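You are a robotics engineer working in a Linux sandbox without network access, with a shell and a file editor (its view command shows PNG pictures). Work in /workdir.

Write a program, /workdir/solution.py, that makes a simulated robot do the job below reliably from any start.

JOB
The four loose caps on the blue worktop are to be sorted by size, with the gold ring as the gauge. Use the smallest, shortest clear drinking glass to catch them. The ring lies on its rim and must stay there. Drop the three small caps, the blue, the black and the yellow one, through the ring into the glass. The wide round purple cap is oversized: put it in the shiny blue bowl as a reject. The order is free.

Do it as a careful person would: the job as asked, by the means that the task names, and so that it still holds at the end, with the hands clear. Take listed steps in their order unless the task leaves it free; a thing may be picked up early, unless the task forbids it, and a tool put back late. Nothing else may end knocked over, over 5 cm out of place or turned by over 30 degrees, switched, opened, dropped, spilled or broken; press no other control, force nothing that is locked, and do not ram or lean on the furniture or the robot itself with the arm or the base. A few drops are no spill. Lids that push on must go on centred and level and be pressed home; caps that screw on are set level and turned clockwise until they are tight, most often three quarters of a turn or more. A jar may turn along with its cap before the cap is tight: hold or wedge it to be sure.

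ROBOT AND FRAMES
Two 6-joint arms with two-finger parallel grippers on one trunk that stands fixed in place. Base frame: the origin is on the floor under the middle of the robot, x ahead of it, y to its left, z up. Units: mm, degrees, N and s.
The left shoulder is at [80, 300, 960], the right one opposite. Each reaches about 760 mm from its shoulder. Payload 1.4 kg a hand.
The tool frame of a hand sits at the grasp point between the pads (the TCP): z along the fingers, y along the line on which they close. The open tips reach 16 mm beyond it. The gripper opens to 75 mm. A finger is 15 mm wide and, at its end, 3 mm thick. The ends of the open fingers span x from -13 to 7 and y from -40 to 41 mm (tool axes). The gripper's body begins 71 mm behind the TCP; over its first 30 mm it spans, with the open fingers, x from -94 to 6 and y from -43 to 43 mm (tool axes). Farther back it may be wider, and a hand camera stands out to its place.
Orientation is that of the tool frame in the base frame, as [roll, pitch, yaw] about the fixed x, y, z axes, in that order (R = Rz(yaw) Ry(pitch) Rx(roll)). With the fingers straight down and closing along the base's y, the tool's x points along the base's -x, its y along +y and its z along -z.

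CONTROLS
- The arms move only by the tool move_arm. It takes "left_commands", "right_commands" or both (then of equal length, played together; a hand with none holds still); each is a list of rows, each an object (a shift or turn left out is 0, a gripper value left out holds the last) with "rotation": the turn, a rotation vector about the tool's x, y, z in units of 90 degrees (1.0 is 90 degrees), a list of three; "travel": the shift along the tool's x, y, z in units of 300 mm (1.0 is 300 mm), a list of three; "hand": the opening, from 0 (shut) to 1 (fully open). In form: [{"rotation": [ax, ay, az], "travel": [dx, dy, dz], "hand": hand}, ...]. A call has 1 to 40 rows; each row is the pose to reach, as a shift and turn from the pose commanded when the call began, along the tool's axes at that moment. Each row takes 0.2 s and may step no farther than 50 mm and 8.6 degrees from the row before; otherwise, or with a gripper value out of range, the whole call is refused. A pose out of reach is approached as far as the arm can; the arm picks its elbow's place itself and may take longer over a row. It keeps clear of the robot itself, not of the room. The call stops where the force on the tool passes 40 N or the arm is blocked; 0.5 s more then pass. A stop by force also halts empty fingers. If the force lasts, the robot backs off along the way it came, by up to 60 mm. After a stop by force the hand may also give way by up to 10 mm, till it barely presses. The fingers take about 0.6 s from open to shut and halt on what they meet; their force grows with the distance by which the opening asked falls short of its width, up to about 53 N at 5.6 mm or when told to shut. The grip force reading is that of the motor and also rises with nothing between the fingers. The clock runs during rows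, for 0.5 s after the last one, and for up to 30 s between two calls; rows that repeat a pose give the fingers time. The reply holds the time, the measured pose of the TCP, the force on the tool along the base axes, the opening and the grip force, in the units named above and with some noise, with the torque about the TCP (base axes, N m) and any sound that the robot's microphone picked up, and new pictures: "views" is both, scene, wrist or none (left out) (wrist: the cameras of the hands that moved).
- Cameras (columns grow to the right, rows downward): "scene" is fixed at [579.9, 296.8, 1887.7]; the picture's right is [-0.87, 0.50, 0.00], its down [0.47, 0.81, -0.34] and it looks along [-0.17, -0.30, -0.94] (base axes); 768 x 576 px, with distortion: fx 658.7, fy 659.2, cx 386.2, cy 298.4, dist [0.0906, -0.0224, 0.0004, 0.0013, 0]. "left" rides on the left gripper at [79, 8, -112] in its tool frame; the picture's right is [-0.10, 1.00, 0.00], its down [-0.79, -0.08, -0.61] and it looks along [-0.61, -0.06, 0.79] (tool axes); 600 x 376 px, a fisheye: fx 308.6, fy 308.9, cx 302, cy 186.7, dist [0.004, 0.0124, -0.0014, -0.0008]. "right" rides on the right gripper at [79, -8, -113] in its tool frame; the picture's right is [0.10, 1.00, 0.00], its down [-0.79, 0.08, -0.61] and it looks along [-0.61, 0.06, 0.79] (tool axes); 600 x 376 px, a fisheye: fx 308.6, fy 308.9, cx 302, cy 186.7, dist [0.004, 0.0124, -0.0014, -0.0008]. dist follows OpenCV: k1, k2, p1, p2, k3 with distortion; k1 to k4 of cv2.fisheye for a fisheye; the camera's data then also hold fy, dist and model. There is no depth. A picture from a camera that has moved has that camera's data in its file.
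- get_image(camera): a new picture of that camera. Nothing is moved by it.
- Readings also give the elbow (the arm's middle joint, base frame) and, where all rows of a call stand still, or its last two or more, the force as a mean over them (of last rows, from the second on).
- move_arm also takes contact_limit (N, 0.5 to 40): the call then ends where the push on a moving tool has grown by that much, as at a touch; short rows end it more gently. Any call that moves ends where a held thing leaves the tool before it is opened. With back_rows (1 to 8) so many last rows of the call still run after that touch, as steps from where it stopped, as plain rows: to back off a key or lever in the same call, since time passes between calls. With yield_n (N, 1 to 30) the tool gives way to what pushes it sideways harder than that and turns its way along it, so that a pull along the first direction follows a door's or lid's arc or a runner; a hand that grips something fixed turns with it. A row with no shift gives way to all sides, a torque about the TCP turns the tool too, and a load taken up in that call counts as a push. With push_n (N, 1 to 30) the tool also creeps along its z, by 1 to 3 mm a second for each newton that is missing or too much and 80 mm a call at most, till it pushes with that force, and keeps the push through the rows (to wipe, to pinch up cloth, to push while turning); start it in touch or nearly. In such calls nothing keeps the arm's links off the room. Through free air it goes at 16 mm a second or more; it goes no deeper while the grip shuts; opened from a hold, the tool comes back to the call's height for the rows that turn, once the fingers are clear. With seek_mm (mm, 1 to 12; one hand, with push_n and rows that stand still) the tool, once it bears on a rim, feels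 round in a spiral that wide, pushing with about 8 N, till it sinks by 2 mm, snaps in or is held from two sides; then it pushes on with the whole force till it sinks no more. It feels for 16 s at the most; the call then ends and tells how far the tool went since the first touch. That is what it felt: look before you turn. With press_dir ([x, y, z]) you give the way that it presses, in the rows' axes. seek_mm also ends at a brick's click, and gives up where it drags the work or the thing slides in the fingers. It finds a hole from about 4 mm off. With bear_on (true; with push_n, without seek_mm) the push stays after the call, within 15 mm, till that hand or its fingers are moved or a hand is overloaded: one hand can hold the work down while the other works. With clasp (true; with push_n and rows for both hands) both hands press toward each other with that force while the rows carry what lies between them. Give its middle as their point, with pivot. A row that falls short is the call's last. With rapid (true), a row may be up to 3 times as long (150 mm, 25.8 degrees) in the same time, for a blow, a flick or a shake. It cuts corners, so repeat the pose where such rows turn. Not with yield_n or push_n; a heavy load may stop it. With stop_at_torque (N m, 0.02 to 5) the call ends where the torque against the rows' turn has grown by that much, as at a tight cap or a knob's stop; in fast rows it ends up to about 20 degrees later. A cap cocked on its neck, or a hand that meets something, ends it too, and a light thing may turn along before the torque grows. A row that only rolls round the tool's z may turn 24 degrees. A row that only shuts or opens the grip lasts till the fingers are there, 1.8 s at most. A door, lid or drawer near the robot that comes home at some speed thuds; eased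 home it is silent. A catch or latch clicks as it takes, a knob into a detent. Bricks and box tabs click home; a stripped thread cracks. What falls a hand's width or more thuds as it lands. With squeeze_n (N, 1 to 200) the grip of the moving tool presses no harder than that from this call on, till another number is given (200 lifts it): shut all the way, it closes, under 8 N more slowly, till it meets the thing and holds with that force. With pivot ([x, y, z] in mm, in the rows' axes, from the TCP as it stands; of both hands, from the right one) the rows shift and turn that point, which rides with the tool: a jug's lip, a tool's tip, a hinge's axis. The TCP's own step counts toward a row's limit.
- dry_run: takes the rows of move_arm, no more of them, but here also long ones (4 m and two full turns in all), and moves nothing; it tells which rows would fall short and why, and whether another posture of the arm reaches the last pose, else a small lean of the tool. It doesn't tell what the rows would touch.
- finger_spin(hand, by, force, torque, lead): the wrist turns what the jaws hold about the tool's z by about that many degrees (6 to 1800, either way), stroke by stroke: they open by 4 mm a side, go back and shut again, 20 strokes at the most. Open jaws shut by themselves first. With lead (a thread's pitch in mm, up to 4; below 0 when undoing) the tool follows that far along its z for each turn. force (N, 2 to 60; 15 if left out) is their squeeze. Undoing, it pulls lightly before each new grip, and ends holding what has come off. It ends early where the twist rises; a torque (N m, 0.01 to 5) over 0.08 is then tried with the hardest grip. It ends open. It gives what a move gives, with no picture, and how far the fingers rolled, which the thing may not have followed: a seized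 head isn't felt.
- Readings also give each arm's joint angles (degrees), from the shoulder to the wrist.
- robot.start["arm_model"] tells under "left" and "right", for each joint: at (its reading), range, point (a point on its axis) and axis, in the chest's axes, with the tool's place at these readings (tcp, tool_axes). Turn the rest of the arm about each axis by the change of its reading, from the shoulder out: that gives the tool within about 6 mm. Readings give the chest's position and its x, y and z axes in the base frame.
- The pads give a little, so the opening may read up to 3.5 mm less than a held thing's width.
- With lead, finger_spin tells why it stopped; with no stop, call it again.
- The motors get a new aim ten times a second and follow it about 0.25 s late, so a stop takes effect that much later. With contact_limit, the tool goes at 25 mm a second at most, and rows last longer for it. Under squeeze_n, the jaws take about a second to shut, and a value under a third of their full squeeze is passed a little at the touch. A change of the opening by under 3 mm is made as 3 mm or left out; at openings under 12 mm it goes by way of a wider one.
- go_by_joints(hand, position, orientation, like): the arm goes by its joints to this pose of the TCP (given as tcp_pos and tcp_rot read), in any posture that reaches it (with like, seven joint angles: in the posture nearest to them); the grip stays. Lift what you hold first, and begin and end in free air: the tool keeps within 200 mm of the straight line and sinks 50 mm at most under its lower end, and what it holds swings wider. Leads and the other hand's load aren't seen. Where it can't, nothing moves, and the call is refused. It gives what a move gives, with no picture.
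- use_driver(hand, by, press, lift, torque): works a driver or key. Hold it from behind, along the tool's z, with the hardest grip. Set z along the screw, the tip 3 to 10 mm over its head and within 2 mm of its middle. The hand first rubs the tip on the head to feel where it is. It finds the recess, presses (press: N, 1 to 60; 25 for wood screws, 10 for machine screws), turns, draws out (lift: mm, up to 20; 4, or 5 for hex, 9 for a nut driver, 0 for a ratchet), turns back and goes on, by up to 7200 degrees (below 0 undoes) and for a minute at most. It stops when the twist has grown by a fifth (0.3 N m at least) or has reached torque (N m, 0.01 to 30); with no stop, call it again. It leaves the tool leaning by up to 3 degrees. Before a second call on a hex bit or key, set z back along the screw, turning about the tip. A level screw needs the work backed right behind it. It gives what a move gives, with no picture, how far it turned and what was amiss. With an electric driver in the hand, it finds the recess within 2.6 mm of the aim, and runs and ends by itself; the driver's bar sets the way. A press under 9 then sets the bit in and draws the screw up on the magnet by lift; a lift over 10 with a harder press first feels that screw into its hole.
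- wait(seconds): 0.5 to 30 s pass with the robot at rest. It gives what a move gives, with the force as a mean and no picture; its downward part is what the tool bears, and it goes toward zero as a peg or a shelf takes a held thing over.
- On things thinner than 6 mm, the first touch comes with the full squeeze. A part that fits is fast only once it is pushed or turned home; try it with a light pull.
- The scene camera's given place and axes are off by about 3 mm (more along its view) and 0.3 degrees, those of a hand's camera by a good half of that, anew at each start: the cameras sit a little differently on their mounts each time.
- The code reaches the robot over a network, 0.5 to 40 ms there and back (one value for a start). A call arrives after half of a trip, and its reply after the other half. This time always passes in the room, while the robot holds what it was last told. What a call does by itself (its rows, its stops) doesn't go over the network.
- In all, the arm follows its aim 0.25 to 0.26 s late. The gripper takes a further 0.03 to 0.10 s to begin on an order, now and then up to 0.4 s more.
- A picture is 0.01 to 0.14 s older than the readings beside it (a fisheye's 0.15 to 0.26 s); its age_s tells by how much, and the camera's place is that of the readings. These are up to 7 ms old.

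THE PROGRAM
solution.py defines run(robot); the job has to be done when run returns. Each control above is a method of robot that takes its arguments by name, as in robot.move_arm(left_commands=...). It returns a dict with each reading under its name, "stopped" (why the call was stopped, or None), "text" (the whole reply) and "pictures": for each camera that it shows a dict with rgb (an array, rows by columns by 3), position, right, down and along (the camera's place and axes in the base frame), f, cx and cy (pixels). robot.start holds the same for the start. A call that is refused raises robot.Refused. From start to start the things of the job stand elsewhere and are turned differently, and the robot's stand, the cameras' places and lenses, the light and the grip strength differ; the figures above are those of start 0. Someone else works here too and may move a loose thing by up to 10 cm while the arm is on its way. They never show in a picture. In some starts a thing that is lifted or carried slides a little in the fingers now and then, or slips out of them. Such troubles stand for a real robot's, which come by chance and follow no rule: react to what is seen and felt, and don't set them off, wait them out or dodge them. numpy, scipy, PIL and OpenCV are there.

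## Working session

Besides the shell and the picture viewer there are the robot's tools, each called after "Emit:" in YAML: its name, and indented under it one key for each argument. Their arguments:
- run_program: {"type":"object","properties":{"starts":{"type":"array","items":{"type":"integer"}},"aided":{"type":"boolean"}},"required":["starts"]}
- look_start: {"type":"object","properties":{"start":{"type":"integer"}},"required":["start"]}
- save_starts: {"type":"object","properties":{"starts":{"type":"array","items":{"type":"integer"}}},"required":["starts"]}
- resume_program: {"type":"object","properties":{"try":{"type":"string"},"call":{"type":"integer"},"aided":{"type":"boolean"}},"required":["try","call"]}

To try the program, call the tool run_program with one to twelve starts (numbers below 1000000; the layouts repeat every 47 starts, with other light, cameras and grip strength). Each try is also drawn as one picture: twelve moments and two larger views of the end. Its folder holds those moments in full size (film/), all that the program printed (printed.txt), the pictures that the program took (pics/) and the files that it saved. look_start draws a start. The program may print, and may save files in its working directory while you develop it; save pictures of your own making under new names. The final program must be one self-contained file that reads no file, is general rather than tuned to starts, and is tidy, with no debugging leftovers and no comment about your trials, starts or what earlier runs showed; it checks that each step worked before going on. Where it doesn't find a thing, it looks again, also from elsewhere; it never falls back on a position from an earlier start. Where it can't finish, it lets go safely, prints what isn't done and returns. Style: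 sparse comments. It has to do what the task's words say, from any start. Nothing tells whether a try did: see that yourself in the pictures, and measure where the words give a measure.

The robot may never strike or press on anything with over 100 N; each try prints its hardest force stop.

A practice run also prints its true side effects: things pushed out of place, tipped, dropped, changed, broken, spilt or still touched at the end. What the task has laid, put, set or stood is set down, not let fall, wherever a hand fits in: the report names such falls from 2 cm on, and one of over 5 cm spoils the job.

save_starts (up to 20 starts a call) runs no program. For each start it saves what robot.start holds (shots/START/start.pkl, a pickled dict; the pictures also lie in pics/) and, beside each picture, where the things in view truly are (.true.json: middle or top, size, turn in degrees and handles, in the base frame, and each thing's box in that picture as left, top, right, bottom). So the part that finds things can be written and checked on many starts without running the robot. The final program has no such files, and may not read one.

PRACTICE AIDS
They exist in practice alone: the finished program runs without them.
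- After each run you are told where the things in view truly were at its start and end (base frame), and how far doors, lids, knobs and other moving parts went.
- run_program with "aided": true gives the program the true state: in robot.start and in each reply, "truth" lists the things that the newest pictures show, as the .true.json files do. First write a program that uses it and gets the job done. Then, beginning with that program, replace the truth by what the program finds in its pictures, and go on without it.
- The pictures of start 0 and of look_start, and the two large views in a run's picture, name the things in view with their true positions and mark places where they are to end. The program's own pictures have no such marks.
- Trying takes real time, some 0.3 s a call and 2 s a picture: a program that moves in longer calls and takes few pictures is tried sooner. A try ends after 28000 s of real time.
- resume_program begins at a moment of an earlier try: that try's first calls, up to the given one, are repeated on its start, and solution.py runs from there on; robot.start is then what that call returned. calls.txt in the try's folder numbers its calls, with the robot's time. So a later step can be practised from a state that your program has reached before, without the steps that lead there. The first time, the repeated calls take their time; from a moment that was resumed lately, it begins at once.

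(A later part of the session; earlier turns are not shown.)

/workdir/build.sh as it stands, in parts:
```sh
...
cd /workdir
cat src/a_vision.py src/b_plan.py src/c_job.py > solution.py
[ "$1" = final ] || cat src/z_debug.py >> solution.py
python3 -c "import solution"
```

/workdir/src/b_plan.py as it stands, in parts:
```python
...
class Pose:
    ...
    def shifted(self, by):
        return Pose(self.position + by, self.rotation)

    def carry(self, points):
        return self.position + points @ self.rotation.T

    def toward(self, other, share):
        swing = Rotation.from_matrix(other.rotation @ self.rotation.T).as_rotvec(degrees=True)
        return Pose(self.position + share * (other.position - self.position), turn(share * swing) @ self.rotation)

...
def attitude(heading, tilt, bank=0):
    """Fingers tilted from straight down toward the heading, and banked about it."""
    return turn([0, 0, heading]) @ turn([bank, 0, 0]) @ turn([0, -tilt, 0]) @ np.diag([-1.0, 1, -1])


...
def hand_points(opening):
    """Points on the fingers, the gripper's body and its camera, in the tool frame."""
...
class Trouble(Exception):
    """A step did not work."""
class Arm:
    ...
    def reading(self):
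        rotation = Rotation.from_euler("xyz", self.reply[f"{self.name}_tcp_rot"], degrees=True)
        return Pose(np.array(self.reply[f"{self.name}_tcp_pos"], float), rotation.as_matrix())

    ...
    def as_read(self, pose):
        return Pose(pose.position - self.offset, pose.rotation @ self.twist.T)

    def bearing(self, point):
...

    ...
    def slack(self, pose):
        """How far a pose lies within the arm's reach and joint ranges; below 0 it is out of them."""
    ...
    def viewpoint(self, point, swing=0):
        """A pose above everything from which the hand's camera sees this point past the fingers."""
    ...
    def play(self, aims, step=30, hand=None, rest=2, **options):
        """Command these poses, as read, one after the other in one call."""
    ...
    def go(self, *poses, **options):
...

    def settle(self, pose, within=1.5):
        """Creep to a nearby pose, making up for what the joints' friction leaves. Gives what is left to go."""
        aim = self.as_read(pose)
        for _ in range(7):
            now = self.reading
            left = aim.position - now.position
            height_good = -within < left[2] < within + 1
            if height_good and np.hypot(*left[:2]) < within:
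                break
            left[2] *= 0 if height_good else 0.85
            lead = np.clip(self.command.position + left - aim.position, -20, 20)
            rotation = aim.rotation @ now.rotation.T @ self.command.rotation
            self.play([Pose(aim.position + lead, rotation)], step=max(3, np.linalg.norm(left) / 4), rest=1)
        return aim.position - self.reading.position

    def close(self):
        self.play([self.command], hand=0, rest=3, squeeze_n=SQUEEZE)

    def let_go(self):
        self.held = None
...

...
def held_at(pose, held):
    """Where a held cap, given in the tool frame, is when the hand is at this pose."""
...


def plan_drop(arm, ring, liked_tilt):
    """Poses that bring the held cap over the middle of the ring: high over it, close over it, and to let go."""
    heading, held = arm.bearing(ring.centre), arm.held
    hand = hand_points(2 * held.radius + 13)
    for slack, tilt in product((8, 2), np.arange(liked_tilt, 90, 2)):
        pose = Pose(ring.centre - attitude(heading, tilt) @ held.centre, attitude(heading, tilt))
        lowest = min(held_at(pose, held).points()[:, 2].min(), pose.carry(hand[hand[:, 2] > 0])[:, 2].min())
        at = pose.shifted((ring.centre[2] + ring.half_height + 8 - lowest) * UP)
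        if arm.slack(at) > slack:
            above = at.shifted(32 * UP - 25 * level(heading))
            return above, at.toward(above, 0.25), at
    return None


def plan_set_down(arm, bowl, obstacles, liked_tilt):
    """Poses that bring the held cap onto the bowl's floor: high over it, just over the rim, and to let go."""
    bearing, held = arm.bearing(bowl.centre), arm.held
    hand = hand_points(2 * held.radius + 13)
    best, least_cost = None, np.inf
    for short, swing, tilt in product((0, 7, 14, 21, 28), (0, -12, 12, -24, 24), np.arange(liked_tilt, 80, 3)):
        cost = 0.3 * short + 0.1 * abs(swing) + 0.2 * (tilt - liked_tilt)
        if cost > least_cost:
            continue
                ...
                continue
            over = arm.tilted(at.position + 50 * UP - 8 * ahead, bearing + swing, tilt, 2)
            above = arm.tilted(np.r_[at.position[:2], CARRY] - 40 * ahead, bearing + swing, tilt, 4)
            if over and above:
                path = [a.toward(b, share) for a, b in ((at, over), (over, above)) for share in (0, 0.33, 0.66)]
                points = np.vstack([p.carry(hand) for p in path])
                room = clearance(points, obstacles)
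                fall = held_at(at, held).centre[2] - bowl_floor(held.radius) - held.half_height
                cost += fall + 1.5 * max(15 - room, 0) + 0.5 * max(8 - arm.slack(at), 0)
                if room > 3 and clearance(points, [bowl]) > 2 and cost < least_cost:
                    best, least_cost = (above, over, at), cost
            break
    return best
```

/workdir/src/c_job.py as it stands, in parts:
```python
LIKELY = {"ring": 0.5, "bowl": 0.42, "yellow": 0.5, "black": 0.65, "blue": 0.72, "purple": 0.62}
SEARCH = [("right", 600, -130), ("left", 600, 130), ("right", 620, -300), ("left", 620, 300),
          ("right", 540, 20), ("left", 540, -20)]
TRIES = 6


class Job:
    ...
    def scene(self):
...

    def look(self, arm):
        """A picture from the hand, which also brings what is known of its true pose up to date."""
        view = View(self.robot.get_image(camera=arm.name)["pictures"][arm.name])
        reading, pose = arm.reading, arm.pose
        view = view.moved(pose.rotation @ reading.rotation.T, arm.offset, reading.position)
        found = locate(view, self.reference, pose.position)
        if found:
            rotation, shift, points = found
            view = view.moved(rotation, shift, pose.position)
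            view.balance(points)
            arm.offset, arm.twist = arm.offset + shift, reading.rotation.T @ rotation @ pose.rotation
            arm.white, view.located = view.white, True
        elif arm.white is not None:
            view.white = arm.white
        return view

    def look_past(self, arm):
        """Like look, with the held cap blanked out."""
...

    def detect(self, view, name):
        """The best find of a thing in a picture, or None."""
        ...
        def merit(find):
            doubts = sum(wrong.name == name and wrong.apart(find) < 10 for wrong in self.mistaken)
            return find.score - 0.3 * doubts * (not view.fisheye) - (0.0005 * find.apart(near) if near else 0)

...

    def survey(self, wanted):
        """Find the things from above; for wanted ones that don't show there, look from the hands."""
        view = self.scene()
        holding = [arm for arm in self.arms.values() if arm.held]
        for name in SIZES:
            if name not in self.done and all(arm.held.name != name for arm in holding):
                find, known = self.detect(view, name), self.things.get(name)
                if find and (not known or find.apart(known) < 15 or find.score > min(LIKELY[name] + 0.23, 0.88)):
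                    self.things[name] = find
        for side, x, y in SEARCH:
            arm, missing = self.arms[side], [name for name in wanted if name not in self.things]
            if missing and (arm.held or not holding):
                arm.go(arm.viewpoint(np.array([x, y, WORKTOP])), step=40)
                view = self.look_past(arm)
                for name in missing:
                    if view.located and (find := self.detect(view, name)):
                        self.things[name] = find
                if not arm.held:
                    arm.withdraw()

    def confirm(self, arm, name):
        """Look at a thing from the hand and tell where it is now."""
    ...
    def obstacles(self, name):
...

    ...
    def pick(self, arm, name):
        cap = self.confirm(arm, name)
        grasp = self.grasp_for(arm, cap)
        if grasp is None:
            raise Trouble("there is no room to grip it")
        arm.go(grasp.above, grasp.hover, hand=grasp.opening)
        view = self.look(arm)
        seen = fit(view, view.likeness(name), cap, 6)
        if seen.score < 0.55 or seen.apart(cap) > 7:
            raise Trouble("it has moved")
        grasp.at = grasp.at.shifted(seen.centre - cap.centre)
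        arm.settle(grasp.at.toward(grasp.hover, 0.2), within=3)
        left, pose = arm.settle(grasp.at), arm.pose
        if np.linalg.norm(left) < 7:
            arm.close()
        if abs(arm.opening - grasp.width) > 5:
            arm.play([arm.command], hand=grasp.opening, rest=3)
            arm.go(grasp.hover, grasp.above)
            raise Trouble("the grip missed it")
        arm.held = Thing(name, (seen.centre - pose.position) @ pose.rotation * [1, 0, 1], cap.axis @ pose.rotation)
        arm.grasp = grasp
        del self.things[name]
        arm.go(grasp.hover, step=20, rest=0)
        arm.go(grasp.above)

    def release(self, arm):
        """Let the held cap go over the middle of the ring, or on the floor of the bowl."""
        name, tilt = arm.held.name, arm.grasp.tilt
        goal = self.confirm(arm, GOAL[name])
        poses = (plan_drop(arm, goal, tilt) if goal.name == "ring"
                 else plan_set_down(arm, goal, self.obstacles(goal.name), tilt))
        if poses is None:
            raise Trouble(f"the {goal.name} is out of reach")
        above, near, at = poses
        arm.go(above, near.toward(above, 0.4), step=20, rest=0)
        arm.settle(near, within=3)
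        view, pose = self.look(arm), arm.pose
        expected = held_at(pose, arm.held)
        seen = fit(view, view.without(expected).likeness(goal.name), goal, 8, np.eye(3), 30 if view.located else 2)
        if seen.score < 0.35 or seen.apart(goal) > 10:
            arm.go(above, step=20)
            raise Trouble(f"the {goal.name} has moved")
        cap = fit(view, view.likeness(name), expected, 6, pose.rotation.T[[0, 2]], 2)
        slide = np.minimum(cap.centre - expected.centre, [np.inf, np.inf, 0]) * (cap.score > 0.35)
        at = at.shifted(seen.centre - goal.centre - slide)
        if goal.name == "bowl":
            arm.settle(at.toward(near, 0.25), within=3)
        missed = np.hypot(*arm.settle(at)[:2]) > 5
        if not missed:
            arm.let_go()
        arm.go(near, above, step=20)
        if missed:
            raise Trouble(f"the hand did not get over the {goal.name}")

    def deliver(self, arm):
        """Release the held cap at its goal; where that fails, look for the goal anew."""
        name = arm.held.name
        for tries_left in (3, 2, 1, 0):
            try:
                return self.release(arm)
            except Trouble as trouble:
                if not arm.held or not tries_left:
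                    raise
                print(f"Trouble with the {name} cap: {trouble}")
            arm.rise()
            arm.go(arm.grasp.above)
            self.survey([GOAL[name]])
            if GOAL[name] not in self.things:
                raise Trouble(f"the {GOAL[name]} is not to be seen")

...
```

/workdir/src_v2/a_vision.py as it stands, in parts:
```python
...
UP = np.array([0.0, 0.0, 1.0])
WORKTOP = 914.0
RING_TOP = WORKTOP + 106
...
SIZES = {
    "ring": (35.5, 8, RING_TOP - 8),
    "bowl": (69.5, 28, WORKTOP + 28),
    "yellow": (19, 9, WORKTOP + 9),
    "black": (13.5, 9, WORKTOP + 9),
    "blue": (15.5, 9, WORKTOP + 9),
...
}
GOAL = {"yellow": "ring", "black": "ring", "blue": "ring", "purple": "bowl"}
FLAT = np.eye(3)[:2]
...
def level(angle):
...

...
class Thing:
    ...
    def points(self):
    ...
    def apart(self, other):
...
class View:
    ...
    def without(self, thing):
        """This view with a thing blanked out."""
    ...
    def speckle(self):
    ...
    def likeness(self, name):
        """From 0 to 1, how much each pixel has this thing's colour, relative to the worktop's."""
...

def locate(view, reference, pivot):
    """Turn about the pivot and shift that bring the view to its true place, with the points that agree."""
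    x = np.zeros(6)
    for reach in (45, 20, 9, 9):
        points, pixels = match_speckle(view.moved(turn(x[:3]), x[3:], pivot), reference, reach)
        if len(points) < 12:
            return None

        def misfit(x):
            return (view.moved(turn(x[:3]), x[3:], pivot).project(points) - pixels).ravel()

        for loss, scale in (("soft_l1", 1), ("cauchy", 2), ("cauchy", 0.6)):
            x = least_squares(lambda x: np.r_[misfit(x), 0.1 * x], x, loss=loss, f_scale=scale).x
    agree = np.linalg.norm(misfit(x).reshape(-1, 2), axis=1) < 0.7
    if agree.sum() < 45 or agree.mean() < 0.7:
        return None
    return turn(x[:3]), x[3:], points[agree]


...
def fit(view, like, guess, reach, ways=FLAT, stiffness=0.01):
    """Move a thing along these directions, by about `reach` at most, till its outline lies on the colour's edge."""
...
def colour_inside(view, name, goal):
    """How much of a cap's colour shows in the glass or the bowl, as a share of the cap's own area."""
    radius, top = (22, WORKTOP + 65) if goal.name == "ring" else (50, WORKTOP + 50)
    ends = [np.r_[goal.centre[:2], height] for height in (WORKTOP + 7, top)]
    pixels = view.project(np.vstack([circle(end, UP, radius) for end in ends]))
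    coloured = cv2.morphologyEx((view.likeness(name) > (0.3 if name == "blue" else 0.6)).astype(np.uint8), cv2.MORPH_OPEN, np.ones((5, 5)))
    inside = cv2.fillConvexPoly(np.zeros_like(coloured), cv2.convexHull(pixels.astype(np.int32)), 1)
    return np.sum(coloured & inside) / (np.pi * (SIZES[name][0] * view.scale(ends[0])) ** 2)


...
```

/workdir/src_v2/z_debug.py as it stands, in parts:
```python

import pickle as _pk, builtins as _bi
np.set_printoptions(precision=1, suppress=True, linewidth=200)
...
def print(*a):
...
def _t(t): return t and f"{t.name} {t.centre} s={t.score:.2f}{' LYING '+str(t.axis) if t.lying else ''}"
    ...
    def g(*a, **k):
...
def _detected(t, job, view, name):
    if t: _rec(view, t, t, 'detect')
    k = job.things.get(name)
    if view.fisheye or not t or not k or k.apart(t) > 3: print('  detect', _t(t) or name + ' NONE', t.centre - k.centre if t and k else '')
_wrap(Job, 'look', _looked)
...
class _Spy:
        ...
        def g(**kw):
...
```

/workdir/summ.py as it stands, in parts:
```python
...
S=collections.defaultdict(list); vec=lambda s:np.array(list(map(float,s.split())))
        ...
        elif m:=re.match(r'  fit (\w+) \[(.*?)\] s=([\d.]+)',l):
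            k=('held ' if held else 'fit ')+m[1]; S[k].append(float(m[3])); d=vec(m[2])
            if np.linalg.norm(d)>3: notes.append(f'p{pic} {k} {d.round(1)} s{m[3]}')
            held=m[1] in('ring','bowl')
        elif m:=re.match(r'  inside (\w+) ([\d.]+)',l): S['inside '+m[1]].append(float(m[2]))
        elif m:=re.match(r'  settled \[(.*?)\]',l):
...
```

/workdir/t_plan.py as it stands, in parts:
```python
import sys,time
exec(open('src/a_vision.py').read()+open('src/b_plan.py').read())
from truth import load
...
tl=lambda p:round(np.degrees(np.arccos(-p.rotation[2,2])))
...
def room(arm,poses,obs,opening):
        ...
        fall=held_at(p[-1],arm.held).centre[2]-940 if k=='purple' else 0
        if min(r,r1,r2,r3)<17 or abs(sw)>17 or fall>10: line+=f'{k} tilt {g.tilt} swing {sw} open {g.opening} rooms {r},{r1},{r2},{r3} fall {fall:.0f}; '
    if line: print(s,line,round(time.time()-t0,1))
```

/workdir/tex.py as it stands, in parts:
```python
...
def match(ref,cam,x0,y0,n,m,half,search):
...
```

View /workdir/v/a.png

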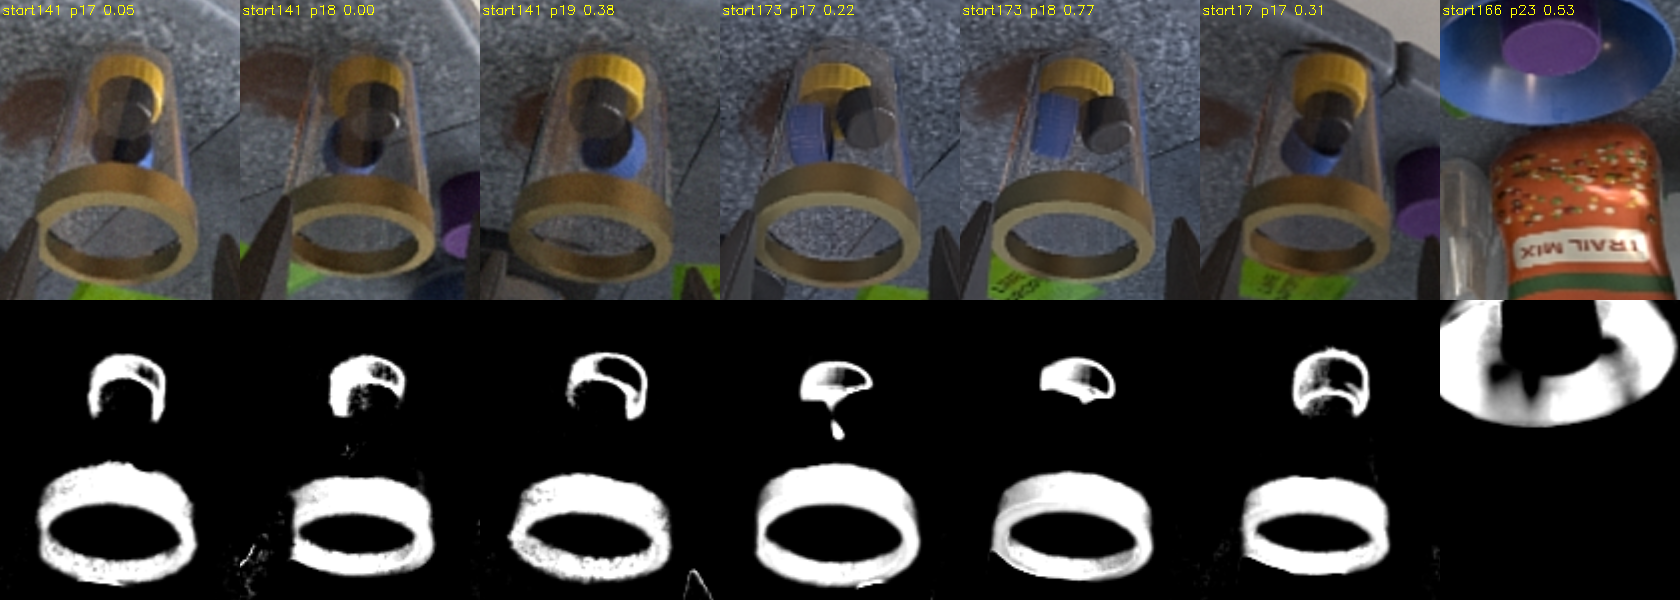

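```bash
cd /workdir && python3 - <<'EOF'
p='src/a_vision.py'; s=open(p).read()
s=s.replace('GOAL = {"yellow": "ring", "black": "ring", "blue": "ring", "purple": "bowl"}','GOAL = {"yellow": "ring", "blue": "ring", "black": "ring", "purple": "bowl"}')
s=s.replace('''def locate(view, reference, pivot):
    """Turn about the pivot and shift that bring the view to its true place, with the points that agree."""
    x = np.zeros(6)
''','''def locate(view, reference, pivot, sag=0):
    """Turn about the pivot and shift that bring the view to its true place, with the points that agree."""
    x = np.array([0.0, 0, 0, 0, 0, -sag])
''')
s=s.replace('''    coloured = cv2.morphologyEx((view.likeness(name) > (0.3 if name == "blue" else 0.6)).astype(np.uint8), cv2.MORPH_OPEN, np.ones((5, 5)))
''','''    coloured = (view.likeness(name) > (0.3 if name == "blue" else 0.6)).astype(np.uint8)
    coloured = cv2.morphologyEx(coloured, cv2.MORPH_OPEN, np.ones((5, 5)))
''')
open(p,'w').write(s)

p='src/b_plan.py'; s=open(p).read()
old=s[s.index('    def settle('):s.index('    def close(')]
new='''    def settle(self, pose, within=1.5, heights=(-2.5, 1.5)):
        """Creep to a nearby pose, making up for what the joints' friction leaves. Gives what it is off by."""
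        aim = self.as_read(pose)
        for leeway in np.linspace(1, 2.2, 7):
            now = self.reading
            off = now.position - aim.position
            height_good = leeway * heights[0] < off[2] < leeway * heights[1]
            if height_good and np.hypot(*off[:2]) < leeway * within:
                break
            off[2] *= 0 if height_good else 0.85
            lead = np.clip(self.command.position - off - aim.position, -20, 20)
            rotation = aim.rotation @ now.rotation.T @ self.command.rotation
            self.play([Pose(aim.position + lead, rotation)], step=max(3, np.linalg.norm(off) / 4), rest=1)
        return self.reading.position - aim.position

'''
s=s.replace(old,new)
old=s[s.index('def plan_drop('):s.index('def plan_set_down(')]
new='''def plan_drop(arm, ring, liked_tilt):
    """Poses that bring the held cap over the middle of the ring: high over it, to aim from, and to let go."""
    heading, held = arm.bearing(ring.centre), arm.held
    hand = hand_points(2 * held.radius + 13)
    best, least_cost = None, np.inf
    for tilt in np.arange(liked_tilt, 90, 2):
        pose = Pose(ring.centre - attitude(heading, tilt) @ held.centre, attitude(heading, tilt))
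        lowest = min(held_at(pose, held).points()[:, 2].min(), pose.carry(hand[hand[:, 2] > 0])[:, 2].min())
        touching = pose.shifted((RING_TOP - lowest) * UP)
        # A stretched arm holds its height poorly, so it gets more room.
        at = touching.shifted(np.interp(arm.slack(touching), [25, 75], [20, 10]) * UP)
        cost = max(20 - arm.slack(at), 0) + 0.3 * (tilt - liked_tilt) + 2 * max(tilt - 56, 0)
        if arm.slack(at) > 2 and cost < least_cost:
            best, least_cost = (touching.shifted(42 * UP - 25 * level(heading)), at, at), cost
    return best


'''
s=s.replace(old,new)
s=s.replace('cost += fall + 1.5 * max(15 - room, 0) + 0.5 * max(8 - arm.slack(at), 0)','cost += fall + 1.5 * max(15 - room, 0) + 0.7 * max(22 - arm.slack(over), 0)')
open(p,'w').write(s)

p='src/c_job.py'; s=open(p).read()
s=s.replace('''        found = locate(view, self.reference, pose.position)
''','''        found = next(filter(None, (locate(view, self.reference, pose.position, sag) for sag in (0, 16, -16))), None)
''')
s=s.replace("(0.0005 * find.apart(near) if near else 0)","((find.apart(near) / 650) ** 2 if near else 0)")
s=s.replace('''        arm.settle(grasp.at.toward(grasp.hover, 0.2), within=3)
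        left, pose = arm.settle(grasp.at), arm.pose
        if np.linalg.norm(left) < 7:
''','''        arm.settle(grasp.at.toward(grasp.hover, 0.2), 3, (-4, 3))
        off, pose = arm.settle(grasp.at), arm.pose
        if np.linalg.norm(off) < 7:
''')
old=s[s.index('    def release('):s.index('    def deliver(')]
new='''    def correction(self, arm, goal):
        """By how much to shift the planned poses, from a look at the goal and at how the cap now sits."""
        view, pose = self.look(arm), arm.pose
        expected = held_at(pose, arm.held)
        seen = fit(view, view.without(expected).likeness(goal.name), goal, 8, np.eye(3), 30 if view.located else 2)
        if seen.score < 0.35 or seen.apart(goal) > 10:
            raise Trouble(f"the {goal.name} is not where it was seen")
        cap = fit(view, view.likeness(expected.name), expected, 6, pose.rotation.T[[0, 2]], 2)
        slide = np.minimum(cap.centre - expected.centre, [np.inf, np.inf, 0]) * (cap.score > 0.35)
        return seen.centre - goal.centre - slide

    def release(self, arm):
        """Let the held cap go over the middle of the ring, or on the floor of the bowl."""
        goal = self.confirm(arm, GOAL[arm.held.name])
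        poses = (plan_drop(arm, goal, arm.grasp.tilt) if goal.name == "ring"
                 else plan_set_down(arm, goal, self.obstacles(goal.name), arm.grasp.tilt))
        if poses is None:
            raise Trouble(f"the {goal.name} is out of reach")
        above, near, at = poses
        arm.go(above, near, step=15)
        shift = np.zeros(3)
        for within in (2.5, 3, 4, 5, 6):
            arm.settle(near.shifted(shift), heights=(-4, 9))
            shift = self.correction(arm, goal)
            off = arm.pose.position - near.position - shift
            if goal.name == "bowl" or np.hypot(*off[:2]) < within and -2 * within < off[2] < 5 * within:
                break
        else:
            raise Trouble("the hand did not get over the ring")
        if goal.name == "bowl":
            arm.settle(at.toward(near, 0.25).shifted(shift), 3, (-8, 5))
            if np.linalg.norm(arm.settle(at.shifted(shift), 3, (-4, 2.5))) > 14:
                raise Trouble("the hand did not get into the bowl")
        arm.let_go()
        arm.go(near.shifted(shift + 10 * UP), above, step=15)

'''
s=s.replace(old,new)
open(p,'w').write(s)

p='t_plan.py'; s=open(p).read()
s=s.replace("        if min(r,r1,r2,r3)<17","        if k in('yellow','purple') and arm.slack(p[-2])<30: line+=f'[{k} {g.tilt}>{tl(p[-1])} slack {arm.slack(p[-2]):.0f} short {np.linalg.norm((held_at(p[-1],arm.held).centre-goal.centre)[:2]):.0f} fall {fall:.0f}] '\n        if min(r,r1,r2,r3)<17")
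open(p,'w').write(s)
EOF
./build.sh; python3 t_plan.py; python3 - <<'EOF'
import os; os.chdir('/workdir')
import sys; sys.path.insert(0,'.')
from showfits import *
for run,i in(('runs/014_start164',22),('runs/014_start166',23)):
    ref=view(run,0).speckle()[0]; v=view(run,i)
    for sag in(0,16,-16):
        f=locate(v,ref,v.position,sag); print(run,sag,f and (Rotation.from_matrix(f[0]).as_rotvec(True),f[1],len(f[2])))
EOF
```

```text
1 [yellow 44>50 slack 29 short 0 fall 0]  0.3
2 [yellow 44>58 slack 16 short 0 fall 0] [purple 44>50 slack 22 short 0 fall 4]  0.4
3 [purple 47>59 slack 21 short 0 fall 14] purple tilt 47 swing 0 open 75 rooms 39,73,66,97 fall 14;  0.8
4 [yellow 44>46 slack 21 short 0 fall 0] [purple 50>62 slack 21 short 0 fall 14] purple tilt 50 swing -24 open 75 rooms 20,62,44,65 fall 14;  0.9
5 [yellow 44>50 slack 27 short 0 fall 0]  0.3
6 [purple 44>47 slack 26 short 0 fall 3]  0.3
8 black tilt 44 swing 32 open 48.0 rooms 15,58,31,138 fall 0;  1.1
9 [yellow 50>72 slack 22 short 0 fall 0]  0.3
10 [yellow 44>48 slack 23 short 0 fall 0] [purple 44>44 slack 23 short 0 fall 1]  0.3
11 [yellow 44>54 slack 26 short 0 fall 0]  0.4
12 [yellow 44>60 slack 16 short 0 fall 0]  0.3
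13 [purple 47>50 slack 8 short 0 fall 3]  0.8
14 [yellow 44>50 slack 21 short 0 fall 0] [purple 47>56 slack 18 short 0 fall 9]  0.9
15 [purple 44>50 slack 29 short 0 fall 4]  0.4
17 [yellow 44>50 slack 26 short 0 fall 0] [purple 44>44 slack 24 short 0 fall 1]  0.3
18 [yellow 47>65 slack 20 short 0 fall 0] purple tilt 44 swing 24 open 75 rooms 18,88,56,110 fall 4;  0.7
19 [yellow 44>58 slack 24 short 0 fall 0] blue tilt 47 swing 24 open 52.0 rooms 18,58,34,117 fall 0; [purple 47>50 slack 7 short 0 fall 3]  1.0
20 [yellow 47>65 slack 24 short 0 fall 0]  0.3
21 [yellow 44>46 slack 29 short 0 fall 0] blue tilt 44 swing 24 open 52.0 rooms 20,53,34,113 fall 0; black tilt 44 swing 48 open 48.0 rooms 16,60,34,150 fall 0; [purple 44>53 slack 20 short 0 fall 5]  2.2
22 [yellow 44>48 slack 21 short 0 fall 0] [purple 44>53 slack 21 short 0 fall 5]  0.6
23 [yellow 44>56 slack 17 short 0 fall 0] [purple 47>50 slack 9 short 0 fall 3]  0.9
25 [yellow 44>56 slack 23 short 0 fall 0] [purple 47>56 slack 25 short 0 fall 9]  0.8
26 [yellow 44>48 slack 29 short 0 fall 0] [purple 53>59 slack 7 short 0 fall 12] purple tilt 53 swing 0 open 75 rooms 18,52,46,130 fall 12;  0.7
27 [yellow 44>50 slack 23 short 0 fall 0]  0.4
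28 [yellow 44>46 slack 21 short 0 fall 0]  0.3
29 [yellow 44>52 slack 22 short 0 fall 0]  0.3
30 [yellow 44>54 slack 22 short 0 fall 0] [purple 53>65 slack 8 short 7 fall 19] purple tilt 53 swing 0 open 75 rooms 71,102,66,128 fall 19;  0.6
31 [yellow 44>54 slack 20 short 0 fall 0]  0.3
34 [yellow 44>50 slack 20 short 0 fall 0]  0.3
35 [purple 50>62 slack 26 short 0 fall 14] purple tilt 50 swing 0 open 75 rooms 64,92,66,135 fall 14;  0.8
36 [yellow 44>50 slack 24 short 0 fall 0]  0.4
37 purple tilt 56 swing 56 open 75 rooms 17,57,57,153 fall 9;  3.1
38 [yellow 50>70 slack 16 short 0 fall 0]  0.3
39 [yellow 44>58 slack 17 short 0 fall 0]  0.3
40 black tilt 44 swing 0 open 48.0 rooms 15,44,24,151 fall 0;  1.1
41 [yellow 44>46 slack 25 short 0 fall 0] [purple 44>44 slack 20 short 0 fall 1]  0.3
42 [yellow 47>65 slack 16 short 0 fall 0] [purple 44>50 slack 24 short 0 fall 4]  0.4
43 [yellow 44>46 slack 25 short 0 fall 0]  0.3
44 [yellow 44>50 slack 22 short 0 fall 0] [purple 44>50 slack 20 short 0 fall 4]  0.4
45 purple tilt 44 swing 8 open 69.8 rooms 10,48,43,131 fall 1;  2.5
46 [yellow 44>44 slack 25 short 0 fall 0] [purple 44>53 slack 30 short 0 fall 5]  0.5
runs/014_start164 0 None
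runs/014_start164 16 (array([ 0.6,  2. , -0.2]), array([ -6. ,   2.5, -15.7]), 267)
runs/014_start164 -16 None
runs/014_start166 0 None
runs/014_start166 16 None
runs/014_start166 -16 (array([-0.8, -5.1,  0.4]), array([ 2. , -0.8, 22.8]), 503)
```

```bash
cd /workdir && python3 - <<'EOF'
p='src/b_plan.py'; s=open(p).read()
s=s.replace('''            best, least_cost = (touching.shifted(42 * UP - 25 * level(heading)), at, at), cost
''','''            above = touching.shifted(46 * UP - 25 * level(heading))
            best, least_cost = (above, at.toward(above, 0.5), at), cost
''')
s=s.replace('cost += fall + 1.5 * max(15 - room, 0) + 0.7 * max(22 - arm.slack(over), 0)','cost += max(fall, 2 * fall - 8) + 1.5 * max(15 - room, 0) + 0.6 * max(22 - arm.slack(over), 0)')
open(p,'w').write(s)
p='src/c_job.py'; s=open(p).read()
old=s[s.index('    def release('):s.index('    def deliver(')]
new='''    def line_up(self, arm, ring, at, shift):
        """Bring the held cap to this pose over the ring, till a picture shows it to be there."""
        for within in (2.5, 3, 4, 5, 6):
            arm.settle(at.shifted(shift), heights=(-4, 6))
            shift = self.correction(arm, ring)
            off = arm.pose.position - at.position - shift
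            if np.hypot(*off[:2]) < within and -2 * within < off[2] < 4 * within:
                return
        raise Trouble("the hand did not get over the ring")

    def release(self, arm):
        """Let the held cap go over the middle of the ring, or on the floor of the bowl."""
        goal = self.confirm(arm, GOAL[arm.held.name])
        poses = (plan_drop(arm, goal, arm.grasp.tilt) if goal.name == "ring"
                 else plan_set_down(arm, goal, self.obstacles(goal.name), arm.grasp.tilt))
        if poses is None:
            raise Trouble(f"the {goal.name} is out of reach")
        above, near, at = poses
        arm.go(above, near, step=15)
        shift = self.correction(arm, goal)
        if goal.name == "ring":
            self.line_up(arm, goal, at, shift)
        else:
            arm.settle(at.toward(near, 0.25).shifted(shift), 3, (-8, 5))
            if np.linalg.norm(arm.settle(at.shifted(shift), 3, (-4, 2.5))) > 14:
                raise Trouble("the hand did not get into the bowl")
        arm.let_go()
        arm.go(near.shifted(shift + 5 * UP), above, step=15)

'''
s=s.replace(old,new)
open(p,'w').write(s)
EOF
./build.sh; python3 t_plan.py 3 4 13 26 30 35
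```

```text
3 [purple 47>53 slack 6 short 0 fall 8]  0.9
4 [yellow 44>46 slack 22 short 0 fall 0] [purple 50>56 slack 7 short 0 fall 8] purple tilt 50 swing -24 open 75 rooms 20,62,44,67 fall 8;  0.8
13 [purple 47>50 slack 8 short 0 fall 3]  0.7
26 [yellow 44>48 slack 30 short 0 fall 0] [purple 53>59 slack 7 short 0 fall 12] purple tilt 53 swing 0 open 75 rooms 18,52,46,130 fall 12;  0.7
30 [yellow 44>54 slack 24 short 0 fall 0] [purple 53>65 slack 8 short 7 fall 19] purple tilt 53 swing 0 open 75 rooms 71,102,66,128 fall 19;  0.6
35 [purple 50>53 slack 7 short 0 fall 7]  0.8
```

Emit:
run_program:
  starts: [9]
  aided: true

```text
start 9: the program ran to its end; ended at 180 s after 104 calls; force stops 0; side effects: none; picture: runs/017_start9/film.png
truly, at the start (base frame, mm): lid middle [640.0, -190.0, 923.0], turned -180.0 degrees; glass top [660.0, 46.0, 921.0], turned 41.0 degrees; lid middle [560.0, -200.0, 923.0], turned -180.0 degrees; lid middle [590.0, -270.0, 923.0], turned -180.0 degrees; lid middle [550.0, 40.0, 934.0], turned -180.0 degrees; breakfast bowl top [577.0, 211.0, 920.0], turned -178.0 degrees; jar ring middle [660.0, 46.0, 1012.0], turned 41.0 degrees; cereal bowl middle [577.0, 211.0, 942.0], turned -178.0 degrees; tall tumbler middle [650.0, -400.0, 994.0], turned -180.0 degrees; blue leaflet middle [680.0, 378.0, 914.0], its own corners [[850.0, 441.0, 914.0], [510.0, 440.0, 914.0], [510.0, 316.0, 914.0], [850.0, 316.0, 914.0]], 100% lying open; jar gripper middle [620.0, -502.0, 927.0], turned -120.0 degrees; stapler arm middle [736.0, 375.0, 957.0], turned to -0.0 degrees (shut 0.0, open 6.0); drinking glass middle [660.0, 46.0, 959.0], turned 41.0 degrees; stapler middle [750.0, 375.0, 935.0], turned -90.0 degrees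; wide drawer middle [711.0, -119.0, 761.0], slid to 0.0 (shut 0.0, open 354.0); cross screwdriver middle [550.0, -660.0, 929.0], turned -96.0 degrees
truly, at the end (base frame, mm): lid middle [669.0, 53.0, 948.0], turned -157.0 degrees; glass top [660.0, 46.0, 921.0], turned 41.0 degrees; lid middle [649.0, 35.0, 953.0], turned 120.0 degrees; lid middle [662.0, 48.0, 930.0], turned -153.0 degrees; lid middle [574.0, 211.0, 940.0], turned -161.0 degrees; breakfast bowl top [577.0, 211.0, 920.0], turned -178.0 degrees; jar ring middle [660.0, 46.0, 1012.0], turned 41.0 degrees; cereal bowl middle [577.0, 211.0, 942.0], turned -178.0 degrees; tall tumbler middle [650.0, -400.0, 994.0], turned -180.0 degrees; jar gripper middle [620.0, -502.0, 927.0], turned -120.0 degrees; blue leaflet middle [680.0, 378.0, 914.0], its own corners [[850.0, 441.0, 914.0], [510.0, 440.0, 914.0], [510.0, 316.0, 914.0], [850.0, 316.0, 914.0]], 100% lying open; cross screwdriver middle [550.0, -660.0, 929.0], turned -96.0 degrees; stapler arm middle [736.0, 375.0, 957.0], turned to -0.0 degrees (shut 0.0, open 6.0)
truly, parts that move: stapler arm turns from 0 (shut) to 6 (open) degrees: -0 at the start, -0 to -0 on the way, -0 at the end; wide drawer slides from 0 (shut) to 354 (open) mm: 0 at the start, 0 to 0 on the way, 0 at the end; narrow drawer slides from 0 (shut) to 354 (open) mm: 0 at the start, 0 to 0 on the way, 0 at the end; coffee maker pod lid turns from 0 (shut) to 95 (open) degrees: -0 at the start, -0 to -0 on the way, -0 at the end; air fryer heat dial turns from 0 (shut) to 270 (open) degrees: 0 at the start, 0 to 0 on the way, 0 at the end; coffee maker filter lid turns from 0 (shut) to 95 (open) degrees: -0 at the start, -0 to -0 on the way, -0 at the end
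All four caps are sorted.
```

```bash
cd /workdir && sed -n 16,60p runs/017_start9/log.txt | cut -c1-140; grep inside runs/017_start9/log.txt; python3 showfits.py 017_9:3,4,5,6
```

```text
      TRUE glass [660.0, 46.0, 959.0] 0
pic 1 call 9 right  n=927 off [-12.1  -2.7   3.4] at [ 429. -280. 1098.] tilt 24 w 75.1
  detect yellow [ 576.4 -271.3  923. ] s=0.98 [ 0.5 -0.3  0. ]
  grasp yellow (50, 78, 19)
pic 2 call 11 right  n=548 off [-14.6  -4.2   7.1] at [ 545. -275.  992.] tilt 50 w 59.1
  fit yellow [0.1 0.  0. ] s=0.94
  settled [-0.7  0.4 -0.3] call 13
  settled [ 0.2 -0.5 -1.4] call 15
  closed 38.3 21.5
      TRUE yellow [580.0, 3.0, 1072.0] 0
pic 3 call 20 right  n=156 off [-13.2  -0.8   6.5] at [ 559.   -5. 1082.] tilt 52 w 38.1
  detect ring [ 647.3   44.6 1012. ] s=0.63 [-0.4  0.5  0. ]
  plan (72, 19, array([ 0. ,  0. , 43.1]))
      TRUE yellow [643.0, 40.0, 1069.0] 19
pic 4 call 22 right NOT LOCATED n=0 off [-13.2  -0.8   6.5] at [ 622.   31. 1074.] tilt 71 w 38.1
  fit ring [ 1.8 -0.  -1.6] s=0.77
  fit yellow [ 0.5  0.3 -0.6] s=0.32
  settled [1.  1.3 5.9] call 23
      TRUE yellow [660.0, 48.0, 1059.0] 20
pic 5 call 24 right NOT LOCATED n=0 off [-13.2  -0.8   6.5] at [ 639.   40. 1064.] tilt 73 w 38.1
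  fit ring [ 1.8 -0.8 -1.3] s=0.79
  fit yellow [ 0.4  0.2 -0.5] s=0.36
  settled [1.7 0.2 4.5] call 25
      TRUE yellow [661.0, 46.0, 1059.0] 19
pic 6 call 26 right NOT LOCATED n=0 off [-13.2  -0.8   6.5] at [ 640.   37. 1064.] tilt 72 w 38.1
  fit ring [ 1.8 -0.3 -1.3] s=0.78
  fit yellow [ 0.4  0.2 -0.4] s=0.34
   < 27 move_arm ['heard: thud'] >
      TRUE yellow [662.0, 48.0, 930.0] 0
pic 7 call 30 right  n=537 off [-12.9   1.1   5. ] at [ 481.  -52. 1093.] tilt 38 w 51.0
  inside yellow 0.73
pic 8 call 33 scene
  grasp blue (50, 77, 34)
pic 9 call 35 right  n=935 off [-12.1  -1.7   4.1] at [ 465. -227. 1096.] tilt 28 w 51.0
  detect blue [ 626.3 -191.1  923. ] s=1.00 [ 0.2 -0.4  0. ]
  grasp blue (50, 76, 34)
pic 10 call 37 right  n=558 off [-14.2  -3.    6.5] at [ 596. -200.  984.] tilt 49 w 51.0
  fit blue [-0.8 -0.3  0. ] s=1.00
  settled [-0.2  1.4  3.9] call 39
  settled [-1.3  0.5 -1.4] call 40
  closed 30.8 22.5
      TRUE blue [579.0, 1.0, 1069.0] 3
pic 11 call 45 right  n=166 off [-13.9  -0.6   6.1] at [ 556.   -7. 1078.] tilt 52 w 30.8
  detect ring [ 647.1   43.9 1012. ] s=0.70 [-0.6 -0.1  0. ]
  plan (72, 21, array([ 0. ,  0. , 41.5]))
  inside yellow 0.73
  inside blue 0.78
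  inside black 1.06
  inside purple 1.28
```

View /workdir/v/a.png

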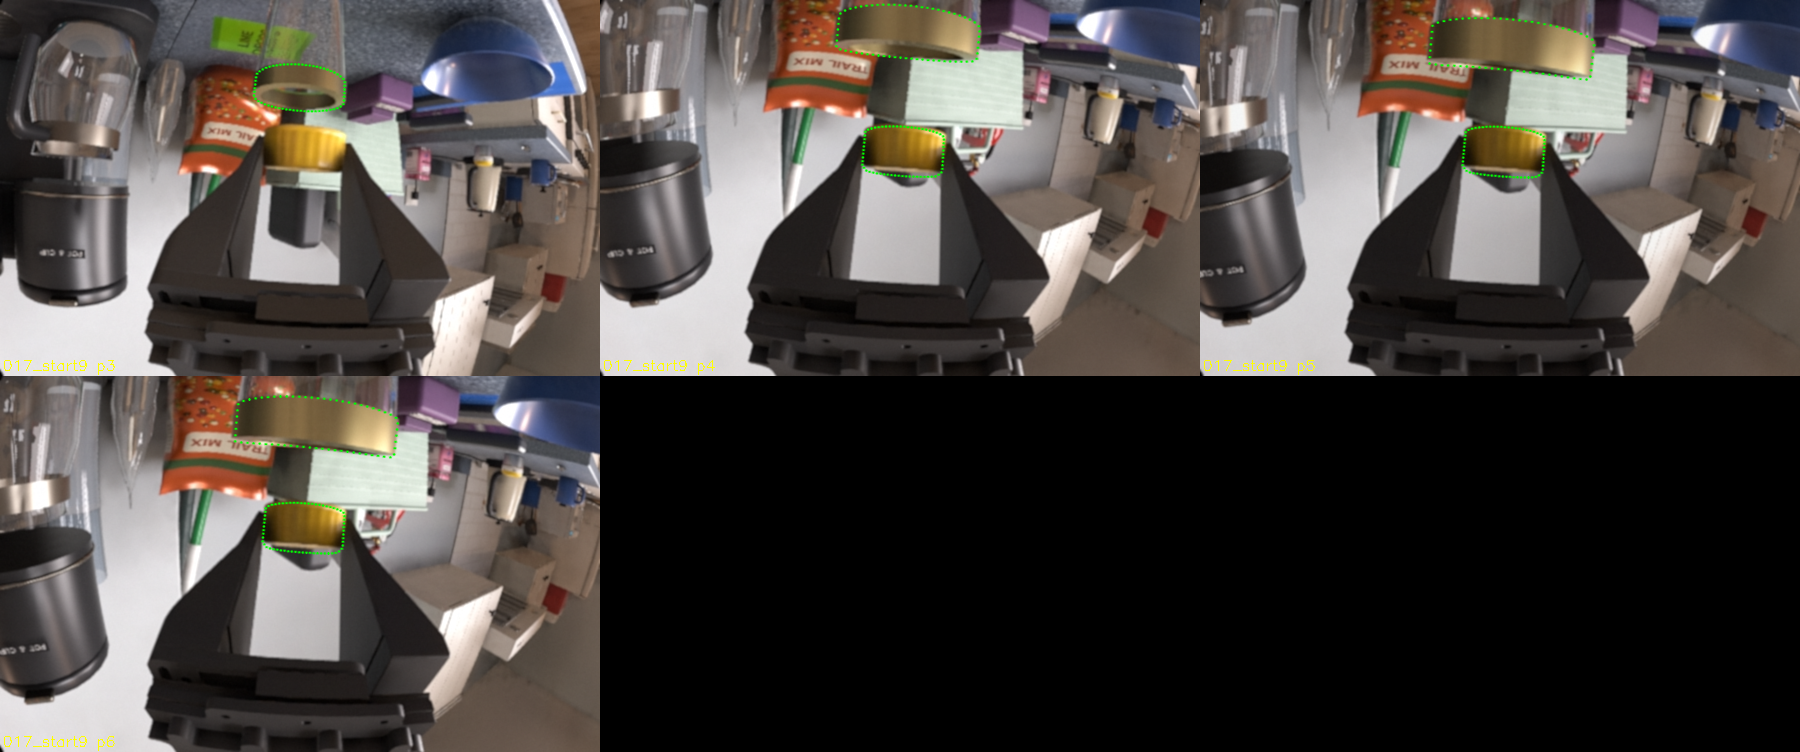

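```bash
cd /workdir && python3 - <<'EOF'
p='src/c_job.py'; s=open(p).read()
old=s[s.index('    def survey('):s.index('        for side, x, y in SEARCH')]
new='''    def notice(self, view, names):
        """Note those of these things that show for the first time, or clearly elsewhere; tell if any do."""
        changed = False
        for name in names if view.located else ():
            find, known = self.detect(view, name), self.things.get(name)
            if find and (not known or find.apart(known) > 8 and find.score > min(LIKELY[name] + 0.25, 0.88)):
                self.things[name], changed = find, True
        return changed

    def survey(self, wanted):
        """Find the things from above; for wanted ones that don't show there, look from the hands."""
        held = [arm.held.name for arm in self.arms.values() if arm.held]
        self.notice(self.scene(), [name for name in SIZES if name not in (*self.done, *held)])
'''
s=s.replace(old,new)
s=s.replace('''            if missing and (arm.held or not holding):
                arm.go(arm.viewpoint(np.array([x, y, WORKTOP])), step=40)
                view = self.look_past(arm)
                for name in missing:
                    if view.located and (find := self.detect(view, name)):
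                        self.things[name] = find
''','''            if missing and (arm.held or not held):
                arm.go(arm.viewpoint(np.array([x, y, WORKTOP])), step=40)
                self.notice(self.look_past(arm), missing)
''')
s=s.replace('''            view = self.look_past(arm)
            if view.located and (find := self.detect(view, name)):
                self.things[name] = find
                if find.apart(known) < 25:
''','''            view = self.look_past(arm)
            self.notice(view, [other for other in GOALS if other != name])
            if view.located and (find := self.detect(view, name)):
                self.things[name] = find
                if find.apart(known) < 25:
''')
s=s.replace('''        if seen.score < 0.55 or seen.apart(cap) > 7:
            raise Trouble("it has moved")
''','''        if self.notice(view, GOALS) or seen.score < 0.55 or seen.apart(cap) > 7:
            raise Trouble("things are not where they were seen")
''')
s=s.replace('''        seen = fit(view, view.without(expected).likeness(goal.name), goal, 8, np.eye(3), 30 if view.located else 2)
''','''        like = view.without(expected).likeness(goal.name)
        sags, stiffness = ([0], 30) if view.located else ([0, 10, -10, 20, -20], 2)
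        seen = max((fit(view, like, Thing(goal.name, goal.centre + sag * UP), 8, np.eye(3), stiffness) for sag in sags),
                   key=lambda thing: thing.score)
''')
s=s.replace('TRIES = 6\n','GOALS = ("ring", "bowl")\nTRIES = 6\n')
open(p,'w').write(s)
p='src/z_debug.py'; s=open(p).read()
s=s.replace("""    if view.fisheye or not t or not k or k.apart(t) > 3: print('  detect',""","""    if view.fisheye and sys._getframe(2).f_code.co_name == 'notice' and k:
        if t and k.apart(t) > 3: print('  aside', _t(t), t.centre - k.centre)
    elif view.fisheye or not t or not k or k.apart(t) > 3: print('  detect',""")
s=s.replace("import pickle as _pk,","import sys, pickle as _pk,")
open(p,'w').write(s)
p='summ.py'; s=open(p).read()
s=s.replace("        elif m:=re.match(r'  inside","        elif m:=re.match(r'  aside (\\w+) \\[.*?\\] s=([\\d.]+) \\[(.*?)\\]',l):\n            if np.linalg.norm(vec(m[3]))>7: S['false '+m[1]].append(float(m[2]))\n        elif m:=re.match(r'  inside")
s=s.replace("""            k=('held ' if held else 'fit ')+m[1];""","""            if m[1] in('ring','bowl') and T[i+1].startswith('  fit '+m[1]) or T[i-1].startswith('  fit '+m[1]): held=True; continue
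            k=('held ' if held else 'fit ')+m[1];""")
open(p,'w').write(s)
EOF
./build.sh; python3 -c "
for l in (38,30,21,45,37,40,42,35): print(l,[n for n in range(700000+l*3001,700047+l*3001) if n%47==l])"
```

```text
38 [814078]
30 [790053]
21 [763066]
45 [835047]
37 [811069]
40 [820049]
42 [826067]
35 [805051]
```

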